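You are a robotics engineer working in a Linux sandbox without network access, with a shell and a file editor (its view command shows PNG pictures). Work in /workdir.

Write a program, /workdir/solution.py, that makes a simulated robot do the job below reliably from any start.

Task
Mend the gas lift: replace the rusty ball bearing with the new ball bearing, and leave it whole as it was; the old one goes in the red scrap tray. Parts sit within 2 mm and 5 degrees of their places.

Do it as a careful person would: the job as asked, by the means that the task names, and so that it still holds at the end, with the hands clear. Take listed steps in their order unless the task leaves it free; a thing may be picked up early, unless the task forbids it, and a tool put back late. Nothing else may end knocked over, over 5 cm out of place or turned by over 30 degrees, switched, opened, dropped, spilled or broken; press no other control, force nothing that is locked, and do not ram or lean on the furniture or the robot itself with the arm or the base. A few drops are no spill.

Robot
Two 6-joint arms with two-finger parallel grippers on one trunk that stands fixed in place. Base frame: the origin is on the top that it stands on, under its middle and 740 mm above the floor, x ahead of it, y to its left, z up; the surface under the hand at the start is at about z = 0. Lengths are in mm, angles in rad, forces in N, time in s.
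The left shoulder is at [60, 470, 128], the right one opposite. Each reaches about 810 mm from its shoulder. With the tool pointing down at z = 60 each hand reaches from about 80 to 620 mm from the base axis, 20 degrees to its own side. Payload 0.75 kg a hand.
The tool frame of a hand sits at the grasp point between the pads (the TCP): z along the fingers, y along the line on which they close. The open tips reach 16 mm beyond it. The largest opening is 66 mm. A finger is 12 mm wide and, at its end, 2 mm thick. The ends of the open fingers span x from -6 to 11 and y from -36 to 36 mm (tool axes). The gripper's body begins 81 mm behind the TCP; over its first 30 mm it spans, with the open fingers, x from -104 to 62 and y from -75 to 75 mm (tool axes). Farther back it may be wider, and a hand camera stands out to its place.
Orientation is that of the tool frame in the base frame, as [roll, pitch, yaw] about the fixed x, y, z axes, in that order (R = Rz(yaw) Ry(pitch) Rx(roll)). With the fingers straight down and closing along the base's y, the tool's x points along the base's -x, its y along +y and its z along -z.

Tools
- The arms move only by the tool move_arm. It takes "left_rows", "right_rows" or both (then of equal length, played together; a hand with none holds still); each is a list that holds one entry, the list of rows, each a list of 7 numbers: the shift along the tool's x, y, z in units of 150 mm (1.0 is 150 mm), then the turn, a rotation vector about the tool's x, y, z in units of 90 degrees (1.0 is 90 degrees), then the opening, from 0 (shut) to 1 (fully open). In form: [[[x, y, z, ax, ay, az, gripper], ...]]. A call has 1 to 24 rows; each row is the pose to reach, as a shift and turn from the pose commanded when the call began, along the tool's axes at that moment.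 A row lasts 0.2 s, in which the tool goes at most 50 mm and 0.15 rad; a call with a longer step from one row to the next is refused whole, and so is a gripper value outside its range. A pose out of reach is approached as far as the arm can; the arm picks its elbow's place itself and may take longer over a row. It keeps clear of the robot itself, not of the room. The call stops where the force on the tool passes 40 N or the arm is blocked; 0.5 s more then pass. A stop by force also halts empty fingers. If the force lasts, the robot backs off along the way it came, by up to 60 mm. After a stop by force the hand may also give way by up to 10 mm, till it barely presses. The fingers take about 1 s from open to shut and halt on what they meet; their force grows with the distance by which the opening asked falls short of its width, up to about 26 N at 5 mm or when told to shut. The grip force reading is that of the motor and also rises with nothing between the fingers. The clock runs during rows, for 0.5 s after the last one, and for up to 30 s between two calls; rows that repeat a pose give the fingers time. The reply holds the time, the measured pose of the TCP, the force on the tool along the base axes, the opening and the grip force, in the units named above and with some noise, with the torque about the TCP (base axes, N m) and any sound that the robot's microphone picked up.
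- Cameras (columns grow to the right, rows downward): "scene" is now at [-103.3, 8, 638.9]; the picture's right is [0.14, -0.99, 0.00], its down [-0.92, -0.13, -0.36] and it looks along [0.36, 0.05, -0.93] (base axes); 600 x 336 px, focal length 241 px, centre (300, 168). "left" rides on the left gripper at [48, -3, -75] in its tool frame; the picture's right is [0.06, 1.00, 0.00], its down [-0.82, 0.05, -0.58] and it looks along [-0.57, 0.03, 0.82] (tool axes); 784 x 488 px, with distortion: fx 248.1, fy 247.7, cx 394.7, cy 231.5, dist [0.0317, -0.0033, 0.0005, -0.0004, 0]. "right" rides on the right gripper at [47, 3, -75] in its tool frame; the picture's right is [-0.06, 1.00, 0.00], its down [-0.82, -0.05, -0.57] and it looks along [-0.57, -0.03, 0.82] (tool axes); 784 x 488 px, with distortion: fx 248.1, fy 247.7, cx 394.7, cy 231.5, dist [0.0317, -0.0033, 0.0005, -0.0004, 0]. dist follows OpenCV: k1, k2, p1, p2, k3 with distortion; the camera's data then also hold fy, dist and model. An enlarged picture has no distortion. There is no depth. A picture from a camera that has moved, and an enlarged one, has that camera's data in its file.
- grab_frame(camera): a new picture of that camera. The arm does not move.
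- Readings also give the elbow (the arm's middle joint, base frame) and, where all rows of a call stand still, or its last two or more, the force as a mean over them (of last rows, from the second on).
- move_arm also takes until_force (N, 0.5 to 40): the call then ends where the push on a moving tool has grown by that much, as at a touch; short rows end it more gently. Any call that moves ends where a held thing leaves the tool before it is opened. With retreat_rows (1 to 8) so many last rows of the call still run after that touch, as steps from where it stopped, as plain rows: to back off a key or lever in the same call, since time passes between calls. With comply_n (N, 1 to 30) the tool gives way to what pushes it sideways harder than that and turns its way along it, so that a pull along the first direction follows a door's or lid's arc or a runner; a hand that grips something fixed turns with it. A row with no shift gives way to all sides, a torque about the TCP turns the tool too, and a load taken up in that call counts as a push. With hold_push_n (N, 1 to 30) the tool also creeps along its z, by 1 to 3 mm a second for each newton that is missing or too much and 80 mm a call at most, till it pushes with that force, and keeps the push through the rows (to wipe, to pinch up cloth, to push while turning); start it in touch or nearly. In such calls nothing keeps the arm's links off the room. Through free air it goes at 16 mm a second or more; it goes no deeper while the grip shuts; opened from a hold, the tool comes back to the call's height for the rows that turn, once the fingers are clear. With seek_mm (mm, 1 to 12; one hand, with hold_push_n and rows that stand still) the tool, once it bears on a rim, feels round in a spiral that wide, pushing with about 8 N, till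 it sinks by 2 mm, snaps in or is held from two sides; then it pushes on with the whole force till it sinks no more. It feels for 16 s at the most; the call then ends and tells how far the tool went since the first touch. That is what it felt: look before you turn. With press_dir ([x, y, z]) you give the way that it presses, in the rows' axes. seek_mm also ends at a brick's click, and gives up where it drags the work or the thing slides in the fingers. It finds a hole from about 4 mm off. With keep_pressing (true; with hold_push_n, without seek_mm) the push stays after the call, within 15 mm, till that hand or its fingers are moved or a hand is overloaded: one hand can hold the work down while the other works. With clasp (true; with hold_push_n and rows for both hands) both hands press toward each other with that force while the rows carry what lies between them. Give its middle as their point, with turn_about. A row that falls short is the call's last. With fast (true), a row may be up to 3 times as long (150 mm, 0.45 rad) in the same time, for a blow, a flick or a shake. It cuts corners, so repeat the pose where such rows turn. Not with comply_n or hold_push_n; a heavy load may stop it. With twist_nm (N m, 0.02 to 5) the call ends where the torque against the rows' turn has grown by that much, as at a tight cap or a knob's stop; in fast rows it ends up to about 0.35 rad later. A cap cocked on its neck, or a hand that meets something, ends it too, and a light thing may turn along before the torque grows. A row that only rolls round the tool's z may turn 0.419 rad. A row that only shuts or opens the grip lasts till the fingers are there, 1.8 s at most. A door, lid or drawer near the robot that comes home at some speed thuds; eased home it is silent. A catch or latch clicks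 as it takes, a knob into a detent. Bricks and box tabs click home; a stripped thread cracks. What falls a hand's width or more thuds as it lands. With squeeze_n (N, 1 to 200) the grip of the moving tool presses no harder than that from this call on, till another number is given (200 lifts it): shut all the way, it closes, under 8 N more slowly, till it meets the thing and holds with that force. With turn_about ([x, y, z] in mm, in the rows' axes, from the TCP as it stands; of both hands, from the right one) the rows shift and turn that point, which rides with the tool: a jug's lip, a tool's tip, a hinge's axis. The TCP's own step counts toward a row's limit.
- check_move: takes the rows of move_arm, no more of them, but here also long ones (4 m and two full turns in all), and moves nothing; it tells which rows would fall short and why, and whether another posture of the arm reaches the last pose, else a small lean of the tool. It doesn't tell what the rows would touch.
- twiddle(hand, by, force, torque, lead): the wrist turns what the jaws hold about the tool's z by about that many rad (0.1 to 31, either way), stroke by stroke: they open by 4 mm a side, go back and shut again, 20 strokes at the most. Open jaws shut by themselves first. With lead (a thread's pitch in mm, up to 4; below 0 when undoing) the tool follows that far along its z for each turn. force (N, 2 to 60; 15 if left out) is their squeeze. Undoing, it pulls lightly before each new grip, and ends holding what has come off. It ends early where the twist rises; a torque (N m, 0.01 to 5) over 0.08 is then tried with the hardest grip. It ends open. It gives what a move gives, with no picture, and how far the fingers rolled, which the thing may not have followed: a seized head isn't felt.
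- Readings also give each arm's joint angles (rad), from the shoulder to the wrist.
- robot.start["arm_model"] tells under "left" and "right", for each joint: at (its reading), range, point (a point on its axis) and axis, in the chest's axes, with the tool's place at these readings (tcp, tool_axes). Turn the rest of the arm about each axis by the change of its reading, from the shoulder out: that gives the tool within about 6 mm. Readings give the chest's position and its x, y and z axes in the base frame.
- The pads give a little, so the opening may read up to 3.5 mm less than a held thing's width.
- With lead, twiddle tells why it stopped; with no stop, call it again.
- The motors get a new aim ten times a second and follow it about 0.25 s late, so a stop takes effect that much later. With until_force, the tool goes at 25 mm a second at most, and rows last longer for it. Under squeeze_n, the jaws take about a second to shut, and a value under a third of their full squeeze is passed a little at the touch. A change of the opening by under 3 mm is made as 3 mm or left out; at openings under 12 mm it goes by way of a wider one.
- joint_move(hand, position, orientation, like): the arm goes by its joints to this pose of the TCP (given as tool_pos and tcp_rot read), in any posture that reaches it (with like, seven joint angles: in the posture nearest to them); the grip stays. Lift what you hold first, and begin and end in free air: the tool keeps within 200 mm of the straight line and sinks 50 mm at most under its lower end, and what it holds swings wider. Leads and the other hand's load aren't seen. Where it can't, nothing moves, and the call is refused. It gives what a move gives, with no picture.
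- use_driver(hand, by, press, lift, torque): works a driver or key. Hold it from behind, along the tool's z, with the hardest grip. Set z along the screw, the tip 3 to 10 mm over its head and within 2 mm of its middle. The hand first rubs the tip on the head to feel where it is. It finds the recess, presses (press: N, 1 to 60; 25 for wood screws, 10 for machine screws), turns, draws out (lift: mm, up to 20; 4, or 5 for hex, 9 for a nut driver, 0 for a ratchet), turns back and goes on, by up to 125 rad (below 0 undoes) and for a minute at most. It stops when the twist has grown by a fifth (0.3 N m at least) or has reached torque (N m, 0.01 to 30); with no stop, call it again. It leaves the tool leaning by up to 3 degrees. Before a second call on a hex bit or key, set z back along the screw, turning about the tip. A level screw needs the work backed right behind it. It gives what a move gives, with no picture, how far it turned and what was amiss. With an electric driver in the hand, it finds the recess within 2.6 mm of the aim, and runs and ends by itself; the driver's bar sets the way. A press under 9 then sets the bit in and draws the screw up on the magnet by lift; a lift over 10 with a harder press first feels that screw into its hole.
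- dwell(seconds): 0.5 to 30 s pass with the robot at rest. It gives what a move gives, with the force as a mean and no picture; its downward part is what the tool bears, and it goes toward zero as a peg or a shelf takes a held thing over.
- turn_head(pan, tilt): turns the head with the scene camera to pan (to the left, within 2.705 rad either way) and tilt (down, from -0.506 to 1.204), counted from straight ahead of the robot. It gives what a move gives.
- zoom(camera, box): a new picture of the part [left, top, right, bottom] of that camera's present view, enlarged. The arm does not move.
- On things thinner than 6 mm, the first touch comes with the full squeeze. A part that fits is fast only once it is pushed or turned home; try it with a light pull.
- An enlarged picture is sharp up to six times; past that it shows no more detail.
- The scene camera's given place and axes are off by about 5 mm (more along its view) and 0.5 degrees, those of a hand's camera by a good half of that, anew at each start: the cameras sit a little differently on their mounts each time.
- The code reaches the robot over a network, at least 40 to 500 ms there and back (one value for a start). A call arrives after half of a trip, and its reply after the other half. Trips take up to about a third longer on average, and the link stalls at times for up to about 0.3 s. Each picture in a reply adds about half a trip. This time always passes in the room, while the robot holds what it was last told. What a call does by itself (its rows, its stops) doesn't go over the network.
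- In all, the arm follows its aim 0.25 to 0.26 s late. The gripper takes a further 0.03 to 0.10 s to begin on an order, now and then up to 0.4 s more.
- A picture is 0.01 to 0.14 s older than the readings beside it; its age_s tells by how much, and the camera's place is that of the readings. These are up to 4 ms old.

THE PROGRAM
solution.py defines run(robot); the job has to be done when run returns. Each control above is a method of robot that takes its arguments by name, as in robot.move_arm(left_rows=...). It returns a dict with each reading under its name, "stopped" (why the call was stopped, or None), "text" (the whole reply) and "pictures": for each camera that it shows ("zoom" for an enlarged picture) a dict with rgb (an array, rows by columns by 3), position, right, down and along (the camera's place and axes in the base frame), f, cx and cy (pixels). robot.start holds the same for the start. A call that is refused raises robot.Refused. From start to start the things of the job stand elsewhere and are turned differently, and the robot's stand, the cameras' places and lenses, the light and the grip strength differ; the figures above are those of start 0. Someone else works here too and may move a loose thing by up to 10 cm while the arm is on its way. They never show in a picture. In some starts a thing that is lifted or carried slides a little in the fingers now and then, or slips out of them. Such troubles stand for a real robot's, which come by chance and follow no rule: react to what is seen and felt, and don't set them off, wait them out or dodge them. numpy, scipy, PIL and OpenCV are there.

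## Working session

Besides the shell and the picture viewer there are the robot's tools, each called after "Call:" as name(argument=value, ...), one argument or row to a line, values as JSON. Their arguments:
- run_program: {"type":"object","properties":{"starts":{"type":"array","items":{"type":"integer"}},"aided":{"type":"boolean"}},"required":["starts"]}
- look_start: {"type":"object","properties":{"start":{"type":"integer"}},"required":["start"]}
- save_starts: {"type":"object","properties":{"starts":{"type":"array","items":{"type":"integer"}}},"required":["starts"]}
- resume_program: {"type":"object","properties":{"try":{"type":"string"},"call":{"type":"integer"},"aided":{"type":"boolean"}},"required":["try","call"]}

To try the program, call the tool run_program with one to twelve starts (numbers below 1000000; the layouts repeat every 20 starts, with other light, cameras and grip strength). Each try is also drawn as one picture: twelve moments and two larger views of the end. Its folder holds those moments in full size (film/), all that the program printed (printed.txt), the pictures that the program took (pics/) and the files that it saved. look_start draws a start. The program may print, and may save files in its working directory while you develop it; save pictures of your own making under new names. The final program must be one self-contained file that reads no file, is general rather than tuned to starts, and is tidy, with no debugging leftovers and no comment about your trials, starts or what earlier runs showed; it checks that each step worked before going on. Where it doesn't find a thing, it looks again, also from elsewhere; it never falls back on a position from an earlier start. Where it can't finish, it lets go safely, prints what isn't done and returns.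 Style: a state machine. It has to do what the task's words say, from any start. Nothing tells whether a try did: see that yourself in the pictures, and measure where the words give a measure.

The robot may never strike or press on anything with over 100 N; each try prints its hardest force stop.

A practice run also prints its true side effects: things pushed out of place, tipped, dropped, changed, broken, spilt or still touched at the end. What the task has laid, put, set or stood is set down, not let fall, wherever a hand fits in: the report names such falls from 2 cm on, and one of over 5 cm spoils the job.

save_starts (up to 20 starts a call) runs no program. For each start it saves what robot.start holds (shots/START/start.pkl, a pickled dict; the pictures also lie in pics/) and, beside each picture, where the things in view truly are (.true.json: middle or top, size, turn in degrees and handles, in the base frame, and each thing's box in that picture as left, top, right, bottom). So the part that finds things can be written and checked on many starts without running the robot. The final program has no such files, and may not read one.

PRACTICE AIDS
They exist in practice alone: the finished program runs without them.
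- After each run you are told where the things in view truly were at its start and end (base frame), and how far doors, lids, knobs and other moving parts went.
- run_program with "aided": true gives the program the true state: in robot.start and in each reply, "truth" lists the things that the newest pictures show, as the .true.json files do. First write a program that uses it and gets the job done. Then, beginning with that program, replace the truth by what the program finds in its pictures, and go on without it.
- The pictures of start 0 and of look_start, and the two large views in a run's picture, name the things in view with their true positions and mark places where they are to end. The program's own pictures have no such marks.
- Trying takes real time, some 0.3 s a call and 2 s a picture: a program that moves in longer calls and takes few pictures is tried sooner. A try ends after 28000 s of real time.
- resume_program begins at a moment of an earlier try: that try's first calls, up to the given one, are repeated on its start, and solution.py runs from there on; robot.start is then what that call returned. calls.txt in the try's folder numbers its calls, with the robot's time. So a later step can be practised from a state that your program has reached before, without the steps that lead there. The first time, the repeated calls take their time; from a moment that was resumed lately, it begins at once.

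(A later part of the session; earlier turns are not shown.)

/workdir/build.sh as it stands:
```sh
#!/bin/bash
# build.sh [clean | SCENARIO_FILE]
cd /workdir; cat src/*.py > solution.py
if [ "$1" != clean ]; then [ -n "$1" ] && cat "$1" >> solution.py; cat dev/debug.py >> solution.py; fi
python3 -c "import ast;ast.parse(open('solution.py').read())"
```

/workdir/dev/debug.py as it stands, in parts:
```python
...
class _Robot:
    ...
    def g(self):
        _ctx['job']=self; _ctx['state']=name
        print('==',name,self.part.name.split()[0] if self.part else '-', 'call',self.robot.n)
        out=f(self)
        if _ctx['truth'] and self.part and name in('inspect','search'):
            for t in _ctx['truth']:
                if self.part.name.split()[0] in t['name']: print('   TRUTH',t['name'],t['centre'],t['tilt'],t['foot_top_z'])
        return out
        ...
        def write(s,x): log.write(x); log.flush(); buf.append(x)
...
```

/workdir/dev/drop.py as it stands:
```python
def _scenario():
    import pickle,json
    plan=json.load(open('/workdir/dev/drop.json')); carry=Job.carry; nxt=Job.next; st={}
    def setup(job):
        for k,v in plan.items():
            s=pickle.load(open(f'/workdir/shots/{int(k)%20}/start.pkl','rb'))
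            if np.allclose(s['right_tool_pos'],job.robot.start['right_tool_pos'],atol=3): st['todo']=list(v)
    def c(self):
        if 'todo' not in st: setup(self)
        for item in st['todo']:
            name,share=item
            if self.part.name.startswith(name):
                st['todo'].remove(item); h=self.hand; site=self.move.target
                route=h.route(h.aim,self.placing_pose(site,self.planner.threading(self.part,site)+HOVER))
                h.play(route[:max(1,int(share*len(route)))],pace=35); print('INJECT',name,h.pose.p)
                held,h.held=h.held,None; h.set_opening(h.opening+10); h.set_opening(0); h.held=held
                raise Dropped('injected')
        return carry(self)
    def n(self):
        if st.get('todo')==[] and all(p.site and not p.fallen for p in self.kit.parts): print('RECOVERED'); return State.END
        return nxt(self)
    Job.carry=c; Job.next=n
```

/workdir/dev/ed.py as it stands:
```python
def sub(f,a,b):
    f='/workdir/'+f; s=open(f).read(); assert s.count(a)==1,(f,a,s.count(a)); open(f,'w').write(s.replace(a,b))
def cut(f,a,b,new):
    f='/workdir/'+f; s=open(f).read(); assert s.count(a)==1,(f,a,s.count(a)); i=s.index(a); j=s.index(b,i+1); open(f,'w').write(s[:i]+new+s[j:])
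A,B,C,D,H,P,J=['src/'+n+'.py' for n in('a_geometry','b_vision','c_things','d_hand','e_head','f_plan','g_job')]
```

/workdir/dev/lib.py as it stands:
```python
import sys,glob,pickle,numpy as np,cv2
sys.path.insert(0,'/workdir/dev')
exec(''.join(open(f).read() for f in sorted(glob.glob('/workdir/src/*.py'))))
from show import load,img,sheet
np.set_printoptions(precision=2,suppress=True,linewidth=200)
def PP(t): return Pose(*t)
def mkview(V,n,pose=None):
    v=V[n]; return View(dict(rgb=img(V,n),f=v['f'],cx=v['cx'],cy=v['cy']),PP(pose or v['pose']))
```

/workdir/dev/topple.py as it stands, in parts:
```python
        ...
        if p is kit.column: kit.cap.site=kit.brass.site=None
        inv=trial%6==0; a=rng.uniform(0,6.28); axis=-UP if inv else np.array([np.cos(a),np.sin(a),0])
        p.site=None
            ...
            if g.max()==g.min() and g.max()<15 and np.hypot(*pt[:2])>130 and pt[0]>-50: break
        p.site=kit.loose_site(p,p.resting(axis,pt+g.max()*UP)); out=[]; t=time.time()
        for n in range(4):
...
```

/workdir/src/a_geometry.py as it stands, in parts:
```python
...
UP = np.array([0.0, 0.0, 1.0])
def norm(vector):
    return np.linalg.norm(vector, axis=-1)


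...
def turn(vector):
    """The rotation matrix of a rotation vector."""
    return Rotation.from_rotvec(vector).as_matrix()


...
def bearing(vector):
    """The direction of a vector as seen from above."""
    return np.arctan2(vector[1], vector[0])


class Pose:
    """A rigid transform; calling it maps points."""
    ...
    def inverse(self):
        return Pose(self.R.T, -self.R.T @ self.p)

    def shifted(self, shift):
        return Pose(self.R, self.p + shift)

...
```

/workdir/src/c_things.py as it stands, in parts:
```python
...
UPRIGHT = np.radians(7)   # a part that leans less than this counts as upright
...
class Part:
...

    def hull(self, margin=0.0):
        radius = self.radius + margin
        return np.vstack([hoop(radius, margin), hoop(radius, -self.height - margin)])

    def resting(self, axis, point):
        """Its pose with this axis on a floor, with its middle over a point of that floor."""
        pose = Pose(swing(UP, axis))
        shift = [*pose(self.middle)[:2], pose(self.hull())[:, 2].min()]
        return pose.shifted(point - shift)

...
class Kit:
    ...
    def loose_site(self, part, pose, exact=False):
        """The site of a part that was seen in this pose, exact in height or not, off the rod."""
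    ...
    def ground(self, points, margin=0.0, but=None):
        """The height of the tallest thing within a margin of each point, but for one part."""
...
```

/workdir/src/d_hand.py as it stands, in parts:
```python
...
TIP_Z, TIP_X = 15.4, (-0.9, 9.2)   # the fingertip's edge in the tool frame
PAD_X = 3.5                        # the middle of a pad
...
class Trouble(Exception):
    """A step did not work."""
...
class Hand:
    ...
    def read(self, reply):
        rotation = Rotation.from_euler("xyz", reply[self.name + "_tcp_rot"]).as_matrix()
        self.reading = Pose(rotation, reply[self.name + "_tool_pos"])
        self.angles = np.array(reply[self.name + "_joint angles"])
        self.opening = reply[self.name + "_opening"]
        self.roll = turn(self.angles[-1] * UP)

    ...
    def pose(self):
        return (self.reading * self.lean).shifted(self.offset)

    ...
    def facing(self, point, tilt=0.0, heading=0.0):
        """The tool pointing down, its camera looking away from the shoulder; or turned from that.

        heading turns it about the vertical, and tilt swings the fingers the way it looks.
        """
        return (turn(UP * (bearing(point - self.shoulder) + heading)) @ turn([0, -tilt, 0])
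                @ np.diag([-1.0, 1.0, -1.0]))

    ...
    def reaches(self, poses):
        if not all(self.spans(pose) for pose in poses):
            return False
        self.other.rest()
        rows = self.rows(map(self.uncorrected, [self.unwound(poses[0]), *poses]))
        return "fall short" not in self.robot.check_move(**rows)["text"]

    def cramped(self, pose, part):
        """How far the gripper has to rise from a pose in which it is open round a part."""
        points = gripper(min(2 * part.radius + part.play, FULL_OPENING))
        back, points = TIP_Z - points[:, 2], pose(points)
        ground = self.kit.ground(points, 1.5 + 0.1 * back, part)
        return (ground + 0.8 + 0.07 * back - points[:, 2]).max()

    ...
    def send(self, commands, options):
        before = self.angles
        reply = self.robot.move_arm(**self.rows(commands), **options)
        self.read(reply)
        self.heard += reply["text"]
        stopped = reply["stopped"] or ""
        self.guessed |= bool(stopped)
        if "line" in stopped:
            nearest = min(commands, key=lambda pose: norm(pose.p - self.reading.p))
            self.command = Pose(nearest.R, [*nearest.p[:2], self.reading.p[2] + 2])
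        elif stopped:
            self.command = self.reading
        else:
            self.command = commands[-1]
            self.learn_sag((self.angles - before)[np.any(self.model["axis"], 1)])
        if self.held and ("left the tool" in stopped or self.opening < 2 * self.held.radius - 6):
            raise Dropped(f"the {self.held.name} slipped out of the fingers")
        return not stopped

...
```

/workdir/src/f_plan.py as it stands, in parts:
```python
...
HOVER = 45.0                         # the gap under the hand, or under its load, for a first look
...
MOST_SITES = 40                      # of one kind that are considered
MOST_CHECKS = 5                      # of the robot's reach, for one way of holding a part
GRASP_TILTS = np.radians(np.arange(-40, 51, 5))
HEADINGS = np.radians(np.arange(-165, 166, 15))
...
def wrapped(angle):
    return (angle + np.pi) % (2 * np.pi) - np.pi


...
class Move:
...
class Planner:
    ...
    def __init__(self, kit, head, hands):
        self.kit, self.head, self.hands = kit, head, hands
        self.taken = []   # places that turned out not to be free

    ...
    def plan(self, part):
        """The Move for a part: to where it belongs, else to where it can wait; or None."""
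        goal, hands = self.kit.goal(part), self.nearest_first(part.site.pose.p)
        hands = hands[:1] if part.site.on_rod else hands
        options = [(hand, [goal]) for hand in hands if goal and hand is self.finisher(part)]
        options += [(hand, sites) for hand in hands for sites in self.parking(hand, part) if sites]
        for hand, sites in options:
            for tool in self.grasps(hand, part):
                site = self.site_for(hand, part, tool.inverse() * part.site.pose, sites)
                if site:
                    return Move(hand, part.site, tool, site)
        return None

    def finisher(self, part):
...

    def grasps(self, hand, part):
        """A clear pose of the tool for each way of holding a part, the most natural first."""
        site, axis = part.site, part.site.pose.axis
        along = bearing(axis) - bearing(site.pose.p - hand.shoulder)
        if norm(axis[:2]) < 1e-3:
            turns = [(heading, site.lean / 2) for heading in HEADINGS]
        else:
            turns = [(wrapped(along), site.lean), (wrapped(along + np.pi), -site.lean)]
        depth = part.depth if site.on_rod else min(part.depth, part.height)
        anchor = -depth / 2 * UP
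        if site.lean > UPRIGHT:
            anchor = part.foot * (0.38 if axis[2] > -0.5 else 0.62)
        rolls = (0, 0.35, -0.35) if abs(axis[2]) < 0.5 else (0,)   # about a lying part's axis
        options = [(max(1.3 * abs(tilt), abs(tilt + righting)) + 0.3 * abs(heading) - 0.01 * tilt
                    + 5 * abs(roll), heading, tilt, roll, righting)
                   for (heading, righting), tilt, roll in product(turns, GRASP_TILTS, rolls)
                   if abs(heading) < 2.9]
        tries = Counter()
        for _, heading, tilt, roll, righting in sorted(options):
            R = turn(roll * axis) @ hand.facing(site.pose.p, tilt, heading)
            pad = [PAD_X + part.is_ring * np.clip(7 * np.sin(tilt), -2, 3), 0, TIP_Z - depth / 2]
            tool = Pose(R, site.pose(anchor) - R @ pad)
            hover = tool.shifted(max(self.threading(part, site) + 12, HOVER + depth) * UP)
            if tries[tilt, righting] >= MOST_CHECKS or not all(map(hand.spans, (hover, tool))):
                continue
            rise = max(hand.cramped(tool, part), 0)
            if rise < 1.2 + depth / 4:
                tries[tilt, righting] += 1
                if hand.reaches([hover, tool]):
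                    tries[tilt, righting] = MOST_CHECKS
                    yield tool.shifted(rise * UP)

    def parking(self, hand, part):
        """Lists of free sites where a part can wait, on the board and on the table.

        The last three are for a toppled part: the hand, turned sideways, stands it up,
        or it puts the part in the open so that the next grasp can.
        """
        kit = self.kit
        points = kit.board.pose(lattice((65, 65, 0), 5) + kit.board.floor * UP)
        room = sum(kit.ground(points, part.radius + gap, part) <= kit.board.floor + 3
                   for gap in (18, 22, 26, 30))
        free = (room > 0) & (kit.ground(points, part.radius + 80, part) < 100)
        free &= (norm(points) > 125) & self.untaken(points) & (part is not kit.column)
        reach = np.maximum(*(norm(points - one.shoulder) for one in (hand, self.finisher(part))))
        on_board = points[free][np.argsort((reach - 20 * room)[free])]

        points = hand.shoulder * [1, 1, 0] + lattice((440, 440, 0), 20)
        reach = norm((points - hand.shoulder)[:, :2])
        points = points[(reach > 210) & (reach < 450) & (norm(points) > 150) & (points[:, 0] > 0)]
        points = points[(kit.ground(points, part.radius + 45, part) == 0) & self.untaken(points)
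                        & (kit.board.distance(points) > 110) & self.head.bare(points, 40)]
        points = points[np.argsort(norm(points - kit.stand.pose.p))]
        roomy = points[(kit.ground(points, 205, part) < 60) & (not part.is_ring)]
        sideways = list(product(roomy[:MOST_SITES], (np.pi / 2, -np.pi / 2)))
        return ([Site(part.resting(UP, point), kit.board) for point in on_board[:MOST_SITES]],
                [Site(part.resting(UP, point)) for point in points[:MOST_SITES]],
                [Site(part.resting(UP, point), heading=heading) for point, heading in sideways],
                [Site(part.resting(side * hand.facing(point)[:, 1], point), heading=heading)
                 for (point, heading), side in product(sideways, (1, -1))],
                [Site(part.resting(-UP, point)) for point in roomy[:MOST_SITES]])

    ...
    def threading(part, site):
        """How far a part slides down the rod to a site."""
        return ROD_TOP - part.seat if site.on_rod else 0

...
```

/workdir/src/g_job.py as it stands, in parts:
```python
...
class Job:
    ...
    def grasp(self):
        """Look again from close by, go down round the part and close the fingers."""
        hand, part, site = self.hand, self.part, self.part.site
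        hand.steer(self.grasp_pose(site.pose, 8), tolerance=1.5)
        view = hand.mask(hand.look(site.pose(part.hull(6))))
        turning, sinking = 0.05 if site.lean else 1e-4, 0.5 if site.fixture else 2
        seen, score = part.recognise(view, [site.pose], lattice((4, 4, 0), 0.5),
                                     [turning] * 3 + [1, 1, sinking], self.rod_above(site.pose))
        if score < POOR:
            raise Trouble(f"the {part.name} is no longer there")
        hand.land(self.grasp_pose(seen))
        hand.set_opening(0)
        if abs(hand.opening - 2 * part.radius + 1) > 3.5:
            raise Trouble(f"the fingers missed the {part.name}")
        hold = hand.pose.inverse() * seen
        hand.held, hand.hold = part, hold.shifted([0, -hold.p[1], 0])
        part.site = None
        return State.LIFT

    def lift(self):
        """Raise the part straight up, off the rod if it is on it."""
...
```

Call:
run_program(
  starts=[2,5,7,8],
  aided=true,
)

```text
start 2: the program ran to its end; ended at 102 s after 68 calls; force stops 0; side effects: none; picture: runs/024_start2/film.png
truly, at the start (base frame, mm): gas lift stand middle [104.0, -193.0, 79.0], turned -129.0 degrees; new ball bearing middle [152.0, 75.0, 27.0], turned -92.0 degrees; lift column middle [104.0, -193.0, 88.0], turned -129.0 degrees; brass end washer middle [104.0, -193.0, 143.0], turned -129.0 degrees; retaining cap middle [104.0, -193.0, 156.0], turned -129.0 degrees; scrap tray top [180.0, 228.0, 4.0], turned -96.0 degrees; gas lift leaflet middle [415.0, -28.0, 133.0], turned -88.0 degrees; red scrap tray middle [180.0, 228.0, 18.0], turned -96.0 degrees
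truly, at the end (base frame, mm): gas lift stand middle [104.0, -193.0, 79.0], turned -129.0 degrees; new ball bearing middle [152.0, 75.0, 27.0], turned -92.0 degrees; lift column middle [104.0, -193.0, 88.0], turned -129.0 degrees; brass end washer middle [104.0, -193.0, 143.0], turned -129.0 degrees; retaining cap middle [197.0, -44.0, 21.0], turned -161.0 degrees; scrap tray top [180.0, 228.0, 4.0], turned -96.0 degrees; bearing board middle [200.0, 23.0, 14.0], turned -92.0 degrees; gas lift leaflet middle [415.0, -28.0, 133.0], turned -88.0 degrees; red scrap tray middle [180.0, 228.0, 18.0], turned -96.0 degrees
INJECT ret [176.55 -77.7  101.54]
Trouble in CARRY: injected
RECOVERED real 143 s

start 5: the program ran to its end; ended at 114 s after 79 calls; force stops 0; side effects: none; picture: runs/024_start5/film.png
truly, at the start (base frame, mm): gas lift stand middle [162.0, -215.0, 79.0], turned -91.0 degrees; new ball bearing middle [148.0, 26.0, 27.0], turned -90.0 degrees; lift column middle [162.0, -215.0, 88.0], turned -91.0 degrees; brass end washer middle [162.0, -215.0, 143.0], turned -91.0 degrees; retaining cap middle [162.0, -215.0, 156.0], turned -91.0 degrees; scrap tray top [109.0, 229.0, 4.0], turned -63.0 degrees; red scrap tray middle [109.0, 229.0, 18.0], turned -63.0 degrees
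truly, at the end (base frame, mm): gas lift stand middle [162.0, -215.0, 79.0], turned -91.0 degrees; new ball bearing middle [148.0, 26.0, 27.0], turned -90.0 degrees; lift column middle [162.0, -215.0, 88.0], turned -91.0 degrees; brass end washer middle [162.0, -215.0, 143.0], turned -91.0 degrees; retaining cap middle [33.0, -213.0, 9.0], turned -54.0 degrees; scrap tray top [109.0, 229.0, 4.0], turned -63.0 degrees; bearing board middle [198.0, -24.0, 14.0], turned -90.0 degrees; gas lift leaflet middle [414.0, -45.0, 133.0], turned -90.0 degrees; red scrap tray middle [109.0, 229.0, 18.0], turned -63.0 degrees
INJECT ret [ 179.2  -161.2   197.45]
Trouble in CARRY: injected
RECOVERED real 151 s

start 7: the program ran to its end; ended at 177 s after 65 calls; force stops 0; side effects: none; picture: runs/024_start7/film.png
truly, at the start (base frame, mm): gas lift stand middle [73.0, -264.0, 79.0], turned -102.0 degrees; new ball bearing middle [109.0, 67.0, 27.0], turned -94.0 degrees; lift column middle [73.0, -264.0, 88.0], turned -102.0 degrees; brass end washer middle [73.0, -264.0, 143.0], turned -102.0 degrees; retaining cap middle [73.0, -264.0, 156.0], turned -102.0 degrees; scrap tray top [136.0, 223.0, 4.0], turned -89.0 degrees; red scrap tray middle [136.0, 223.0, 18.0], turned -89.0 degrees
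truly, at the end (base frame, mm): gas lift stand middle [73.0, -264.0, 79.0], turned -102.0 degrees; new ball bearing middle [109.0, 67.0, 27.0], turned -94.0 degrees; lift column middle [73.0, -264.0, 88.0], turned -102.0 degrees; brass end washer middle [73.0, -264.0, 143.0], turned -102.0 degrees; retaining cap middle [218.0, -103.0, 11.0], turned 148.0 degrees; scrap tray top [136.0, 223.0, 4.0], turned -89.0 degrees; red scrap tray middle [136.0, 223.0, 18.0], turned -89.0 degrees
Trouble in CARRY: injected
Trouble in NEXT: there is no way to move the retaining cap
Trouble in NEXT: there is no way to move the retaining cap
Trouble in NEXT: there is no way to move the retaining cap
Not done: not in place on the gas lift: new bearing, retaining cap.
Not done: the rusty bearing is not in the scrap tray. real 267 s

start 8: the program ran to its end; ended at 184 s after 243 calls; force stops 0; side effects: none; picture: runs/024_start8/film.png
truly, at the start (base frame, mm): gas lift stand middle [151.0, -248.0, 79.0], turned -68.0 degrees; new ball bearing middle [100.0, 15.0, 27.0], turned -90.0 degrees; lift column middle [151.0, -248.0, 88.0], turned -68.0 degrees; brass end washer middle [151.0, -248.0, 143.0], turned -68.0 degrees; retaining cap middle [151.0, -248.0, 156.0], turned -68.0 degrees; scrap tray top [123.0, 168.0, 4.0], turned -77.0 degrees
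truly, at the end (base frame, mm): gas lift stand middle [151.0, -248.0, 79.0], turned -68.0 degrees; new ball bearing middle [100.0, 15.0, 27.0], turned -90.0 degrees; lift column middle [151.0, -248.0, 88.0], turned -68.0 degrees; brass end washer middle [151.0, -248.0, 143.0], turned -68.0 degrees; retaining cap middle [297.0, -444.0, 9.0], turned 132.0 degrees; scrap tray top [123.0, 168.0, 4.0], turned -77.0 degrees; gas lift leaflet middle [375.0, -22.0, 133.0], turned -91.0 degrees; bearing board middle [150.0, -35.0, 14.0], turned -90.0 degrees
INJECT ret [ 146.01 -153.95  136.94]
Trouble in CARRY: injected
RECOVERED real 237 s
```

```bash
cd /workdir && python3 dev/sum2.py 024 40 7 | cut -c1-130 | head -8; cat > /tmp/e1.py <<'EOF'
import sys; sys.path.insert(0,'/workdir/dev')
from ed import *
cut(P,'''    def grasps(self, hand, part):''','''    def parking(''','''    def grasps(self, hand, part):
        """A clear pose of the tool for each way of holding a part, the most natural first."""
        site = part.site
        depth = part.depth if site.on_rod else min(part.depth, part.height)
        tries = Counter()
        for _, heading, tilt, roll, way, anchor in sorted(self.ways(hand, part, depth)):
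            R = turn(roll * site.pose.axis) @ hand.facing(site.pose.p, tilt, heading)
            pad = [PAD_X + part.is_ring * np.clip(7 * np.sin(tilt), -2, 3), 0, TIP_Z - depth / 2]
            tool = Pose(R, site.pose(-anchor * UP) - R @ pad)
            hover = tool.shifted(max(self.threading(part, site) + 12, HOVER + depth) * UP)
            if tries[tilt, way] >= MOST_CHECKS or not all(map(hand.spans, (hover, tool))):
                continue
            rise = max(hand.cramped(tool, part), 0)
            if rise < 1.2 + depth / 4:
                tries[tilt, way] += 1
                if hand.reaches([hover, tool]):
                    tries[tilt, way] = MOST_CHECKS
                    yield tool.shifted(rise * UP)

    @staticmethod
    def ways(hand, part, depth):
        """Ways to take a part: a cost, the tool's heading, tilt and roll about the part's axis,
        the further tilt that would stand the part up, and how far below its top the pads come.
        """
        site, axis = part.site, part.site.pose.axis
        along = bearing(axis) - bearing(site.pose.p - hand.shoulder)
        anchor = part.height * (0.38 if axis[2] > -0.5 else 0.62)
        anchor = anchor if site.lean > UPRIGHT else depth / 2
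        lying = abs(axis[2]) < 0.5
        if norm(axis[:2]) < 1e-3:
            ways = [(heading, 0, site.lean / 2, anchor) for heading in HEADINGS]
        else:
            ways = [(wrapped(along + (side < 0) * np.pi), roll, side * site.lean, anchor)
                    for side in (1, -1) for roll in (0, 0.35, -0.35)[:3 if lying else 1]]
        if lying and part.height < 2 * part.radius:   # by its ends, which leaves it lying
            ways += [(wrapped(along + side * np.pi / 2), 0, side * np.pi, part.height / 2)
                     for side in (1, -1)]
        return [(max(1.3 * abs(tilt), abs(tilt + righting)) + 0.3 * abs(heading) + 5 * abs(roll)
                 - 0.01 * tilt, heading, tilt, roll, righting, anchor)
                for (heading, roll, righting, anchor), tilt in product(ways, GRASP_TILTS)
                if abs(heading) < 2.9]

''')
sub(P,'''            ways += [(wrapped(along + side * np.pi / 2), 0, side * np.pi, part.height / 2)
                     for side in (1, -1)]
''','''            ways += [(wrapped(along + side * np.pi / 2), 0, 0, part.height / 2) for side in (1, -1)]
''')
sub(P,'''        sideways = list(product(roomy[:MOST_SITES], (np.pi / 2, -np.pi / 2)))
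''','''        turned = list(product(roomy[:MOST_SITES], (np.pi / 2, -np.pi / 2, 0)))
''')
sub(P,'for point, heading in sideways]','for point, heading in turned]')
sub(P,'product(sideways, (1, -1))','product(turned, (1, -1))')
sub(C,'''    def hull(self, margin=0.0):
''','''    def width(self, hold):
        """Its size between the pads when it has this pose in the tool frame."""
        return self.height if abs(hold.axis[1]) > 0.7 else 2 * self.radius

    def hull(self, margin=0.0):
''')
sub(D,'''self.opening < 2 * self.held.radius - 6):''','''self.opening < self.held.width(self.hold) - 6):''')
sub(J,'''        if abs(hand.opening - 2 * part.radius + 1) > 3.5:
            raise Trouble(f"the fingers missed the {part.name}")
        hold = hand.pose.inverse() * seen
        hand.held, hand.hold = part, hold.shifted([0, -hold.p[1], 0])
''','''        hold = hand.pose.inverse() * seen
        if abs(hand.opening - part.width(hold) + 1) > 3.5:
            raise Trouble(f"the fingers missed the {part.name}")
        aside = hold(-min(part.depth, part.height) / 2 * UP)[1]   # the fingers have centred it
        hand.held, hand.hold = part, hold.shifted([0, -aside, 0])
''')
EOF
python3 /tmp/e1.py; cd dev; python3 - <<'EOF'
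s=open('topple.py').read()
s=s.replace("        p.site=kit.loose_site(p,p.resting(axis,pt+g.max()*UP))","""        if not inv and trial%4<2:
            floor=g.max(); d=np.cross(axis,UP)
            for _ in range(150):
                q=pt+2*d; pose=p.resting(axis,q); g2=kit.ground(np.linspace(pose(p.middle),pose(p.hull()),5),0.5,p).ravel()
                if g2.max()>floor or np.hypot(*q[:2])<110: break
                pt=q
        p.site=kit.loose_site(p,p.resting(axis,pt+g.max()*UP))""").replace("trial%6==0","trial==10")
open('topple.py','w').write(s)
EOF
(python3 topple.py 0 > /tmp/a0 & python3 topple.py 1 > /tmp/a1; wait); cat /tmp/a0 /tmp/a1 | cut -c1-330
```

```text
## 024_start7 15
  INJECT ret [114 -157 127]
  sear@35 #16 0.64| [221 -107 17] lean 0
  T [218.0, -103.0, 11] 90 [-3.0, 25]
  insp@37 #18 0.60| [212 -113 13] lean 86
  insp@37 #20 0.66| [212 -106 10 ] lean 97
  insp@37 #22 0.71| [212 -106 12] lean 88
  Trouble in NEXT: there is no way to move the retaining cap
8 ret False [ 268 -238] 71 ['FAIL'] 3s [48, 126, 364] [  -3 -207]
16 col False [ 344 -246] 150 ['FAIL'] 1s [66, 198, 438] [  13 -263]
18 ret False [ 153 -391] 151 ['FAIL'] 2s [15, 232, 495] [-180 -315]
[(('col', False, 'FAIL'), 1), (('col', False, 1), 54), (('col', False, 2), 5), (('ret', False, 'FAIL'), 2), (('ret', False, 1), 27), (('ret', False, 2), 21), (('ret', True, 2), 10)]
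2 ret False [188 134] 131 ['l45/111>[  8 148]', 'l-0/0>[  8 148]', 'l-0/0>[  8 148]', 'l-0/0>[  8 148]', 'LOOP'] 16s [249, 23, 23] [-126  118]
4 ret False [ 590 -301] 141 ['FAIL'] 1s [242, 319, 502] [ 219 -265]
8 ret False [ 246 -229] 340 ['FAIL'] 4s [30, 111, 350] [ -25 -199]
10 col False [ 494 -230] 153 ['FAIL'] 2s [277, 309, 513] [ 193 -293]
12 ret False [ 276 -327] 292 ['FAIL'] 2s [18, 198, 421] [ -37 -290]
14 ret False [ 247 -203] 284 ['FAIL'] 3s [-34, 111, 355] [ -70 -209]
[(('col', False, 'FAIL'), 1), (('col', False, 1), 48), (('col', False, 2), 11), (('ret', False, 'FAIL'), 4), (('ret', False, 'LOOP'), 1), (('ret', False, 1), 21), (('ret', False, 2), 24), (('ret', True, 2), 10)]
```

```bash
cd /workdir && cat > /tmp/e1.py <<'EOF'
import sys; sys.path.insert(0,'/workdir/dev')
from ed import *
sub(P,'''                if site:
                    return Move(hand, part.site, tool, site)
''','''                if site:
                    self.taken += [site.pose.p] * int(site.lean > UPRIGHT)
                    return Move(hand, part.site, tool, site)
''')
sub(P,'''# places that turned out not to be free''','''# places that are not free, or were tried for a toppled part''')
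EOF
python3 /tmp/e1.py; ./build.sh; cd dev; python3 mock.py | grep -c FAIL
```

```text
0
```

Call:
run_program(
  starts=[21,22,23,24,25,26,29,33,36,37,38,39],
)

```text
start 21: the program ran to its end; ended at 453 s after 443 calls; force stops 0; side effects: none; picture: runs/025_start21/film.png
truly, at the start (base frame, mm): gas lift stand middle [204.0, -152.0, 79.0], turned -124.0 degrees; new ball bearing middle [204.0, 125.0, 27.0], turned -89.0 degrees; lift column middle [204.0, -152.0, 88.0], turned -124.0 degrees; brass end washer middle [204.0, -152.0, 143.0], turned -124.0 degrees; retaining cap middle [204.0, -152.0, 156.0], turned -124.0 degrees; scrap tray top [236.0, 268.0, 4.0], turned -87.0 degrees; red scrap tray middle [236.0, 268.0, 18.0], turned -87.0 degrees; gas lift leaflet middle [473.0, 53.0, 133.0], turned -94.0 degrees; bearing board middle [255.0, 76.0, 14.0], turned -89.0 degrees
truly, at the end (base frame, mm): gas lift stand middle [204.0, -152.0, 79.0], turned -124.0 degrees; new ball bearing middle [204.0, -152.0, 127.0], turned -113.0 degrees; lift column middle [203.0, -152.0, 88.0], turned -120.0 degrees; brass end washer middle [204.0, -152.0, 143.0], turned -124.0 degrees; retaining cap middle [204.0, -152.0, 156.0], turned -124.0 degrees; rusty ball bearing middle [240.0, 270.0, 9.0], turned -107.0 degrees; scrap tray top [240.0, 272.0, 4.0], turned -86.0 degrees; red scrap tray middle [240.0, 272.0, 18.0], turned -86.0 degrees
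Done: the new bearing is in, the gas lift is whole, the rusty one is in the tray. real 585 s

start 22: the program ran to its end; ended at 532 s after 430 calls; force stops 0; side effects: none; picture: runs/025_start22/film.png
truly, at the start (base frame, mm): gas lift stand middle [104.0, -193.0, 79.0], turned -129.0 degrees; new ball bearing middle [152.0, 75.0, 27.0], turned -92.0 degrees; lift column middle [104.0, -193.0, 88.0], turned -129.0 degrees; brass end washer middle [104.0, -193.0, 143.0], turned -129.0 degrees; retaining cap middle [104.0, -193.0, 156.0], turned -129.0 degrees; scrap tray top [180.0, 228.0, 4.0], turned -96.0 degrees; gas lift leaflet middle [415.0, -28.0, 133.0], turned -88.0 degrees; red scrap tray middle [180.0, 228.0, 18.0], turned -96.0 degrees
truly, at the end (base frame, mm): gas lift stand middle [104.0, -193.0, 79.0], turned -129.0 degrees; lift column middle [105.0, -194.0, 88.0], turned -129.0 degrees; brass end washer middle [104.0, -194.0, 143.0], turned -129.0 degrees; retaining cap middle [104.0, -193.0, 156.0], turned -129.0 degrees; rusty ball bearing middle [177.0, 229.0, 9.0], turned -112.0 degrees; scrap tray top [175.0, 227.0, 4.0], turned -96.0 degrees; red scrap tray middle [175.0, 227.0, 18.0], turned -96.0 degrees
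Done: the new bearing is in, the gas lift is whole, the rusty one is in the tray. real 687 s

start 23: the program ran to its end; ended at 512 s after 432 calls; force stops 0; side effects: none; picture: runs/025_start23/film.png
truly, at the start (base frame, mm): gas lift stand middle [108.0, -266.0, 79.0], turned -79.0 degrees; new ball bearing middle [155.0, 64.0, 27.0], turned -90.0 degrees; lift column middle [108.0, -266.0, 88.0], turned -79.0 degrees; brass end washer middle [108.0, -266.0, 143.0], turned -79.0 degrees; retaining cap middle [108.0, -266.0, 156.0], turned -79.0 degrees; scrap tray top [159.0, 233.0, 4.0], turned -75.0 degrees; red scrap tray middle [159.0, 233.0, 18.0], turned -75.0 degrees
truly, at the end (base frame, mm): gas lift stand middle [109.0, -266.0, 79.0], turned -79.0 degrees; lift column middle [108.0, -265.0, 88.0], turned -74.0 degrees; brass end washer middle [109.0, -266.0, 143.0], turned -74.0 degrees; retaining cap middle [109.0, -266.0, 156.0], turned -77.0 degrees; rusty ball bearing middle [161.0, 233.0, 9.0], turned -58.0 degrees; scrap tray top [159.0, 233.0, 4.0], turned -75.0 degrees; red scrap tray middle [159.0, 233.0, 18.0], turned -75.0 degrees
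Done: the new bearing is in, the gas lift is whole, the rusty one is in the tray. real 644 s

start 24: the program ran to its end; ended at 467 s after 442 calls; force stops 0; side effects: none; picture: runs/025_start24/film.png
truly, at the start (base frame, mm): gas lift stand middle [267.0, -285.0, 79.0], turned -111.0 degrees; new ball bearing middle [191.0, 12.0, 27.0], turned -83.0 degrees; lift column middle [267.0, -285.0, 88.0], turned -111.0 degrees; brass end washer middle [267.0, -285.0, 143.0], turned -111.0 degrees; retaining cap middle [267.0, -285.0, 156.0], turned -111.0 degrees; scrap tray top [227.0, 173.0, 4.0], turned -88.0 degrees; gas lift leaflet middle [470.0, -72.0, 133.0], turned -90.0 degrees; red scrap tray middle [227.0, 173.0, 18.0], turned -88.0 degrees
truly, at the end (base frame, mm): gas lift stand middle [267.0, -285.0, 79.0], turned -111.0 degrees; new ball bearing middle [266.0, -285.0, 127.0], turned -117.0 degrees; lift column middle [267.0, -285.0, 88.0], turned -112.0 degrees; brass end washer middle [266.0, -286.0, 143.0], turned -111.0 degrees; retaining cap middle [267.0, -285.0, 156.0], turned -110.0 degrees; rusty ball bearing middle [233.0, 173.0, 9.0], turned -71.0 degrees; scrap tray top [231.0, 176.0, 4.0], turned -88.0 degrees; red scrap tray middle [231.0, 176.0, 18.0], turned -88.0 degrees
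Trouble in LIFT: the bright washer slipped out of the fingers
Done: the new bearing is in, the gas lift is whole, the rusty one is in the tray. real 617 s

start 25: the program ran to its end; ended at 744 s after 654 calls; force stops 0; side effects: none; picture: runs/025_start25/film.png
truly, at the start (base frame, mm): gas lift stand middle [162.0, -215.0, 79.0], turned -91.0 degrees; new ball bearing middle [148.0, 26.0, 27.0], turned -90.0 degrees; lift column middle [162.0, -215.0, 88.0], turned -91.0 degrees; brass end washer middle [162.0, -215.0, 143.0], turned -91.0 degrees; retaining cap middle [162.0, -215.0, 156.0], turned -91.0 degrees; scrap tray top [109.0, 229.0, 4.0], turned -63.0 degrees; red scrap tray middle [109.0, 229.0, 18.0], turned -63.0 degrees
truly, at the end (base frame, mm): gas lift stand middle [162.0, -215.0, 79.0], turned -91.0 degrees; lift column middle [163.0, -214.0, 88.0], turned -80.0 degrees; brass end washer middle [162.0, -215.0, 143.0], turned -91.0 degrees; retaining cap middle [162.0, -215.0, 156.0], turned -72.0 degrees; rusty ball bearing middle [112.0, 228.0, 9.0], turned -55.0 degrees; scrap tray top [109.0, 229.0, 4.0], turned -63.0 degrees; red scrap tray middle [109.0, 229.0, 18.0], turned -63.0 degrees
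Trouble in LIFT: the column slipped out of the fingers
Trouble in SET_DOWN: the column does not go down the rod
Trouble in SET_DOWN: the column does not go down the rod
Done: the new bearing is in, the gas lift is whole, the rusty one is in the tray. real 1008 s

start 26: the program ran to its end; ended at 413 s after 412 calls; force stops 0; side effects: none; picture: runs/025_start26/film.png
truly, at the start (base frame, mm): gas lift stand middle [155.0, -330.0, 79.0], turned -89.0 degrees; new ball bearing middle [189.0, -17.0, 27.0], turned -81.0 degrees; lift column middle [155.0, -330.0, 88.0], turned -89.0 degrees; brass end washer middle [155.0, -330.0, 143.0], turned -89.0 degrees; retaining cap middle [155.0, -330.0, 156.0], turned -89.0 degrees; scrap tray top [237.0, 181.0, 4.0], turned -74.0 degrees; red scrap tray middle [237.0, 181.0, 18.0], turned -74.0 degrees
truly, at the end (base frame, mm): gas lift stand middle [155.0, -330.0, 79.0], turned -89.0 degrees; lift column middle [155.0, -331.0, 88.0], turned -95.0 degrees; brass end washer middle [155.0, -330.0, 143.0], turned -90.0 degrees; retaining cap middle [155.0, -330.0, 156.0], turned -99.0 degrees; rusty ball bearing middle [238.0, 181.0, 9.0], turned -61.0 degrees; scrap tray top [237.0, 181.0, 4.0], turned -74.0 degrees; red scrap tray middle [237.0, 181.0, 18.0], turned -74.0 degrees
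Done: the new bearing is in, the gas lift is whole, the rusty one is in the tray. real 570 s

start 29: the program ran to its end; ended at 492 s after 441 calls; force stops 0; side effects: none; picture: runs/025_start29/film.png
truly, at the start (base frame, mm): gas lift stand middle [180.0, -162.0, 79.0], turned -118.0 degrees; new ball bearing middle [206.0, 124.0, 27.0], turned -91.0 degrees; lift column middle [180.0, -162.0, 88.0], turned -118.0 degrees; brass end washer middle [180.0, -162.0, 143.0], turned -118.0 degrees; retaining cap middle [180.0, -162.0, 156.0], turned -118.0 degrees; scrap tray top [247.0, 266.0, 4.0], turned -84.0 degrees; red scrap tray middle [247.0, 266.0, 18.0], turned -84.0 degrees; gas lift leaflet middle [471.0, 32.0, 133.0], turned -89.0 degrees; bearing board middle [254.0, 72.0, 14.0], turned -91.0 degrees
truly, at the end (base frame, mm): gas lift stand middle [180.0, -162.0, 79.0], turned -118.0 degrees; new ball bearing middle [180.0, -163.0, 127.0], turned -112.0 degrees; lift column middle [180.0, -163.0, 88.0], turned -113.0 degrees; brass end washer middle [180.0, -162.0, 143.0], turned -114.0 degrees; retaining cap middle [180.0, -162.0, 156.0], turned -116.0 degrees; rusty ball bearing middle [246.0, 267.0, 9.0], turned -106.0 degrees; scrap tray top [247.0, 266.0, 4.0], turned -84.0 degrees; red scrap tray middle [247.0, 266.0, 18.0], turned -84.0 degrees
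Done: the new bearing is in, the gas lift is whole, the rusty one is in the tray. real 635 s

start 33: the program ran to its end; ended at 520 s after 448 calls; force stops 0; side effects: none; picture: runs/025_start33/film.png
truly, at the start (base frame, mm): gas lift stand middle [234.0, -194.0, 79.0], turned -134.0 degrees; new ball bearing middle [200.0, 79.0, 27.0], turned -83.0 degrees; lift column middle [234.0, -194.0, 88.0], turned -134.0 degrees; brass end washer middle [234.0, -194.0, 143.0], turned -134.0 degrees; retaining cap middle [234.0, -194.0, 156.0], turned -134.0 degrees; scrap tray top [181.0, 273.0, 4.0], turned -82.0 degrees; red scrap tray middle [181.0, 273.0, 18.0], turned -82.0 degrees; gas lift leaflet middle [476.0, 28.0, 133.0], turned -89.0 degrees
truly, at the end (base frame, mm): gas lift stand middle [234.0, -194.0, 79.0], turned -134.0 degrees; new ball bearing middle [234.0, -194.0, 127.0], turned -102.0 degrees; lift column middle [234.0, -195.0, 88.0], turned -131.0 degrees; brass end washer middle [233.0, -194.0, 143.0], turned -134.0 degrees; retaining cap middle [234.0, -194.0, 156.0], turned -134.0 degrees; rusty ball bearing middle [183.0, 275.0, 9.0], turned -115.0 degrees; scrap tray top [180.0, 273.0, 4.0], turned -82.0 degrees; red scrap tray middle [180.0, 273.0, 18.0], turned -82.0 degrees
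Done: the new bearing is in, the gas lift is whole, the rusty one is in the tray. real 637 s

start 36: the program ran to its end; ended at 520 s after 439 calls; force stops 0; side effects: none; picture: runs/025_start36/film.png
truly, at the start (base frame, mm): gas lift stand middle [177.0, -227.0, 79.0], turned -54.0 degrees; new ball bearing middle [141.0, 54.0, 27.0], turned -78.0 degrees; lift column middle [177.0, -227.0, 88.0], turned -54.0 degrees; brass end washer middle [177.0, -227.0, 143.0], turned -54.0 degrees; retaining cap middle [177.0, -227.0, 156.0], turned -54.0 degrees; scrap tray top [138.0, 223.0, 4.0], turned -77.0 degrees
truly, at the end (base frame, mm): gas lift stand middle [177.0, -226.0, 79.0], turned -54.0 degrees; lift column middle [177.0, -227.0, 88.0], turned -56.0 degrees; brass end washer middle [177.0, -227.0, 143.0], turned -56.0 degrees; retaining cap middle [177.0, -226.0, 156.0], turned -55.0 degrees; rusty ball bearing middle [139.0, 221.0, 9.0], turned -49.0 degrees; scrap tray top [136.0, 223.0, 4.0], turned -77.0 degrees; red scrap tray middle [136.0, 223.0, 18.0], turned -77.0 degrees
Done: the new bearing is in, the gas lift is whole, the rusty one is in the tray. real 641 s

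start 37: the program ran to its end; ended at 371 s after 396 calls; force stops 0; side effects: none; picture: runs/025_start37/film.png
truly, at the start (base frame, mm): gas lift stand middle [261.0, -303.0, 79.0], turned -108.0 degrees; new ball bearing middle [199.0, -40.0, 27.0], turned -94.0 degrees; lift column middle [261.0, -303.0, 88.0], turned -108.0 degrees; brass end washer middle [261.0, -303.0, 143.0], turned -108.0 degrees; retaining cap middle [261.0, -303.0, 156.0], turned -108.0 degrees; scrap tray top [198.0, 121.0, 4.0], turned -88.0 degrees; gas lift leaflet middle [474.0, -115.0, 133.0], turned -89.0 degrees; bearing board middle [245.0, -94.0, 14.0], turned -94.0 degrees
truly, at the end (base frame, mm): gas lift stand middle [261.0, -303.0, 79.0], turned -108.0 degrees; new ball bearing middle [261.0, -303.0, 127.0], turned -132.0 degrees; lift column middle [260.0, -303.0, 88.0], turned -113.0 degrees; brass end washer middle [260.0, -303.0, 143.0], turned -111.0 degrees; retaining cap middle [261.0, -303.0, 156.0], turned -109.0 degrees; rusty ball bearing middle [199.0, 123.0, 9.0], turned -77.0 degrees; scrap tray top [201.0, 122.0, 4.0], turned -88.0 degrees; gas lift leaflet middle [474.0, -115.0, 133.0], turned -89.0 degrees
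Done: the new bearing is in, the gas lift is whole, the rusty one is in the tray. real 518 s

start 38: the program ran to its end; ended at 538 s after 508 calls; force stops 0; side effects: none; picture: runs/025_start38/film.png
truly, at the start (base frame, mm): gas lift stand middle [129.0, -306.0, 79.0], turned -86.0 degrees; new ball bearing middle [156.0, -14.0, 27.0], turned -100.0 degrees; lift column middle [129.0, -306.0, 88.0], turned -86.0 degrees; brass end washer middle [129.0, -306.0, 143.0], turned -86.0 degrees; retaining cap middle [129.0, -306.0, 156.0], turned -86.0 degrees; scrap tray top [185.0, 183.0, 4.0], turned -110.0 degrees; red scrap tray middle [185.0, 183.0, 18.0], turned -110.0 degrees
truly, at the end (base frame, mm): gas lift stand middle [129.0, -306.0, 79.0], turned -86.0 degrees; lift column middle [129.0, -305.0, 88.0], turned -87.0 degrees; brass end washer middle [129.0, -306.0, 143.0], turned -85.0 degrees; retaining cap middle [129.0, -306.0, 156.0], turned -85.0 degrees; rusty ball bearing middle [181.0, 180.0, 9.0], turned -67.0 degrees; scrap tray top [180.0, 180.0, 4.0], turned -110.0 degrees; red scrap tray middle [180.0, 180.0, 18.0], turned -110.0 degrees
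Trouble in SET_DOWN: the column does not go down the rod
Done: the new bearing is in, the gas lift is whole, the rusty one is in the tray. real 738 s

start 39: the program ran to its end; ended at 529 s after 405 calls; force stops 0; side effects: none; picture: runs/025_start39/film.png
truly, at the start (base frame, mm): gas lift stand middle [223.0, -271.0, 79.0], turned -95.0 degrees; new ball bearing middle [217.0, 43.0, 27.0], turned -102.0 degrees; lift column middle [223.0, -271.0, 88.0], turned -95.0 degrees; brass end washer middle [223.0, -271.0, 143.0], turned -95.0 degrees; retaining cap middle [223.0, -271.0, 156.0], turned -95.0 degrees; scrap tray top [220.0, 221.0, 4.0], turned -73.0 degrees; red scrap tray middle [220.0, 221.0, 18.0], turned -73.0 degrees
truly, at the end (base frame, mm): gas lift stand middle [223.0, -271.0, 79.0], turned -95.0 degrees; new ball bearing middle [223.0, -271.0, 127.0], turned -127.0 degrees; lift column middle [223.0, -270.0, 88.0], turned -98.0 degrees; brass end washer middle [223.0, -271.0, 143.0], turned -97.0 degrees; retaining cap middle [223.0, -271.0, 156.0], turned -98.0 degrees; rusty ball bearing middle [216.0, 220.0, 9.0], turned -54.0 degrees; scrap tray top [215.0, 220.0, 4.0], turned -73.0 degrees; red scrap tray middle [215.0, 220.0, 18.0], turned -73.0 degrees
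Done: the new bearing is in, the gas lift is whole, the rusty one is in the tray. real 660 s
```

```bash
cd /workdir && for s in 21 38; do awk '/^== line_up rusty/{n++} n==2' runs/025_start$s/log.txt | sed -n '1,/^== next/p' | cut -c1-175 | grep -v "miss\|check"; done; python3 dev/sum.py 025 8 | cut -c1-170
```

```text
== line_up rusty call 209
   fit#65 P:rusty [67] share 0.80 moved [-0.01  0.02  0.05] [ 0.05 -0.15  0.  ] at [ 3.78 -0.06  7.61] lean 179 n 1 col [ 0.39 -0.23]
   fit#66 scrap tray* [68] share 0.98 moved [-13.76  -6.51   0.24] [0.14 0.57 0.06] at [229.7  265.49   0.24]
  213 mv l 4 [  5.01 -18.79  35.3 ]  -> [240.0, 267.6, 30.9] F [1.1, -0.1, 1.7] o 23.5 
== set_down rusty call 213
   gap 11.5 [ 0.13 -0.52]
  214 mv l 1 [-1.08  1.57 -1.18]  -> [239.8, 267.2, 30.6] F [1.4, -0.9, 1.5] o 23.5 
  215 mv l 6 [ 0.44  1.11 22.7 ] {'until_force': 6} -> [239.9, 267.7, 20.3] F [1.4, -1.2, 0.2] o 23.5 (left hand): the force on the tool changed by as much
   gap 0.9 [ 0.03 -0.47]
  216 mv l 1 [0. 0. 0.]  -> [239.4, 269.9, 20.3] F [1.2, -0.2, -0.5] o 37.5 
  217 mv l 4 [ -2.78  -0.58 -38.61]  -> [238.8, 269.9, 55.0] F [0.0, 0.3, -3.3] o 37.5 
== inspect rusty call 217
  218 mv l 2 [  7.3    2.33 -11.4 ]  -> [240.7, 273.7, 69.3] F [2.1, -1.7, -1.5] o 65.5 
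  219 mv joint [237.15 270.92  72.27] [237.9, 273.1, 68.4] 
   fit#67 scrap tray [70] share 0.97 moved [4.23 4.56 0.74] [0.11 0.17 0.38] at [247.69 276.56   0.74]
   fit#68 P:rusty [71] share 0.91 moved [ 0.25 -1.66 -0.88] [-0. -0.  0.] at [243.71 270.35  12.12] lean 0 n 1 col [ 0.43 -0.27]
== next rusty call 221
== line_up rusty call 206
   fit#61 P:rusty [65] share 0.71 moved [-0.01  0.14 -0.49] [1.08 2.57 0.02] at [2.78 0.17 6.51] lean 178 n 1 col [ 0.36 -0.22]
   fit#62 scrap tray* [66] share 1.00 moved [-9.76 -3.9  -0.5 ] [-0.    0.79  0.03] at [183.87 181.43  -0.5 ]
  210 mv l 4 [  1.33 -15.34  34.82]  -> [187.7, 179.7, 32.1] F [0.6, -1.3, 1.8] o 23.3 
  211 mv l 2 [-3.92  0.11 -4.9 ]  -> [185.7, 179.3, 31.4] F [-0.1, -1.2, -0.9] o 23.3 
== set_down rusty call 211
   gap 11.5 [0.26 0.07]
  212 mv l 1 [3.1  0.25 3.98]  -> [186.6, 179.0, 31.3] F [1.5, -0.3, 1.0] o 23.3 
  213 mv l 6 [ 1.83 -0.08 22.91] {'until_force': 6} -> [186.5, 178.3, 21.1] F [-0.5, 0.5, 2.4] o 23.3 (left hand): the force on the tool changed by as much
   gap 1.2 [ 1.14 -0.99]
  214 mv l 1 [0. 0. 0.]  -> [187.2, 179.1, 21.3] F [0.0, 0.6, 0.0] o 37.4 
  215 mv l 4 [ -8.24  -0.08 -40.76]  -> [188.7, 176.0, 55.8] F [1.3, 0.7, -2.7] o 37.4 
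== inspect rusty call 215
  216 mv l 2 [  8.28   4.99 -10.15]  -> [186.2, 183.8, 67.3] F [-1.1, 0.7, -2.4] o 65.9 
  217 mv joint [184.53 181.74  73.74] [183.0, 182.9, 67.1] 
   fit#63 scrap tray [68] share 1.00 moved [-5.85 -2.59 -0.02] [ 0.02  0.05 -0.03] at [187.78 182.74  -0.02]
   fit#64 P:rusty [69] share 0.86 moved [ 1.33 -1.01  0.5 ] [-0. -0.  0.] at [194.96 184.32  13.5 ] lean 0 n 1 col [ 0.42 -0.28]
== next rusty call 219
## 025_start21 finish/-@440 2
  set_down/bright@141 gap 4.7 [-0.33 -2.21]
  set_down/new@254 gap -4.5 [2.54 2.5 ]
## 025_start22 finish/-@427 3
  line_up/bright@273 #82 P:bright [86] 0.71 moved [-1.21 0.12 2.49] [ 0.27 -3.84 -0.03]
  line_up/bright@273 #85 P:bright [89] 0.69 moved [ 1.17 -0.05 -2.28] [-0.48 3.31 0. ]
  line_up/retain@404 #120 P:retaining [121] 0.80 moved [-0.2 0.02 3.37] [ 0.02 -0.09 0. ]
## 025_start23 finish/-@429 3
  line_up/rusty@168 #53 P:rusty [56] 0.81 moved [0.77 0.16 2.54] [ 0.63 1.85 -0.07]
  line_up/bright@276 #82 P:bright [86] 0.78 moved [-0.2 -0.03 3.24] [-0.31 -0.64 0. ]
  line_up/brass@368 #107 P:brass [109] 0.88 moved [-0.16 -0.04 3.04] [ 0.22 -0.52 0.01]
## 025_start24 finish/-@439 2
  lift/bright@131 Trouble in LIFT: the bright washer slipped out of the fingers
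  line_up/retain@421 #132 P:retaining [129] 0.84 moved [ 0.03 -0.02 2.82] [-0.05 0. -0. ]
## 025_start25 finish/-@651 8
  lift/column@89 Trouble in LIFT: the column slipped out of the fingers
  line_up/column@344 miss [1.59 1.43 0.55] 3
  line_up/column@344 miss [1.07 2.09 6.29] 3
  set_down/column@371 Trouble in SET_DOWN: the column does not go down the rod
  set_down/column@371 gap 20.2 [ 1.43 -0.7 ]
  lift/column@432 #119 P:column [120] 0.75 moved [ 1.58 -0.19 -1.92] [-0.08 1.49 -0.01]
  set_down/column@466 Trouble in SET_DOWN: the column does not go down the rod
  set_down/column@466 gap 16.4 [ 0.52 -2.06]
## 025_start26 finish/-@409 0
## 025_start29 finish/-@438 0
## 025_start33 finish/-@445 1
  line_up/column@339 miss [1.25 3.01 6.16] 3
## 025_start36 finish/-@436 0
## 025_start37 finish/-@393 0
## 025_start38 finish/-@505 5
  lift/column@86 miss [ 0.62 2.05 -0.4 ] 3
  set_down/column@335 Trouble in SET_DOWN: the column does not go down the rod
  set_down/column@335 gap 21.3 [-0.42 -0.7 ]
  lift/column@341 #104 P:column [106] 0.58 moved [-3.15 -0.33 1.67] [-0.5 3.13 -0.02]
  line_up/column@371 #105 P:column [107] 0.63 moved [ 2.04 0.22 -1.1 ] [-0.14 0.21 -0. ]
## 025_start39 finish/-@402 0
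```

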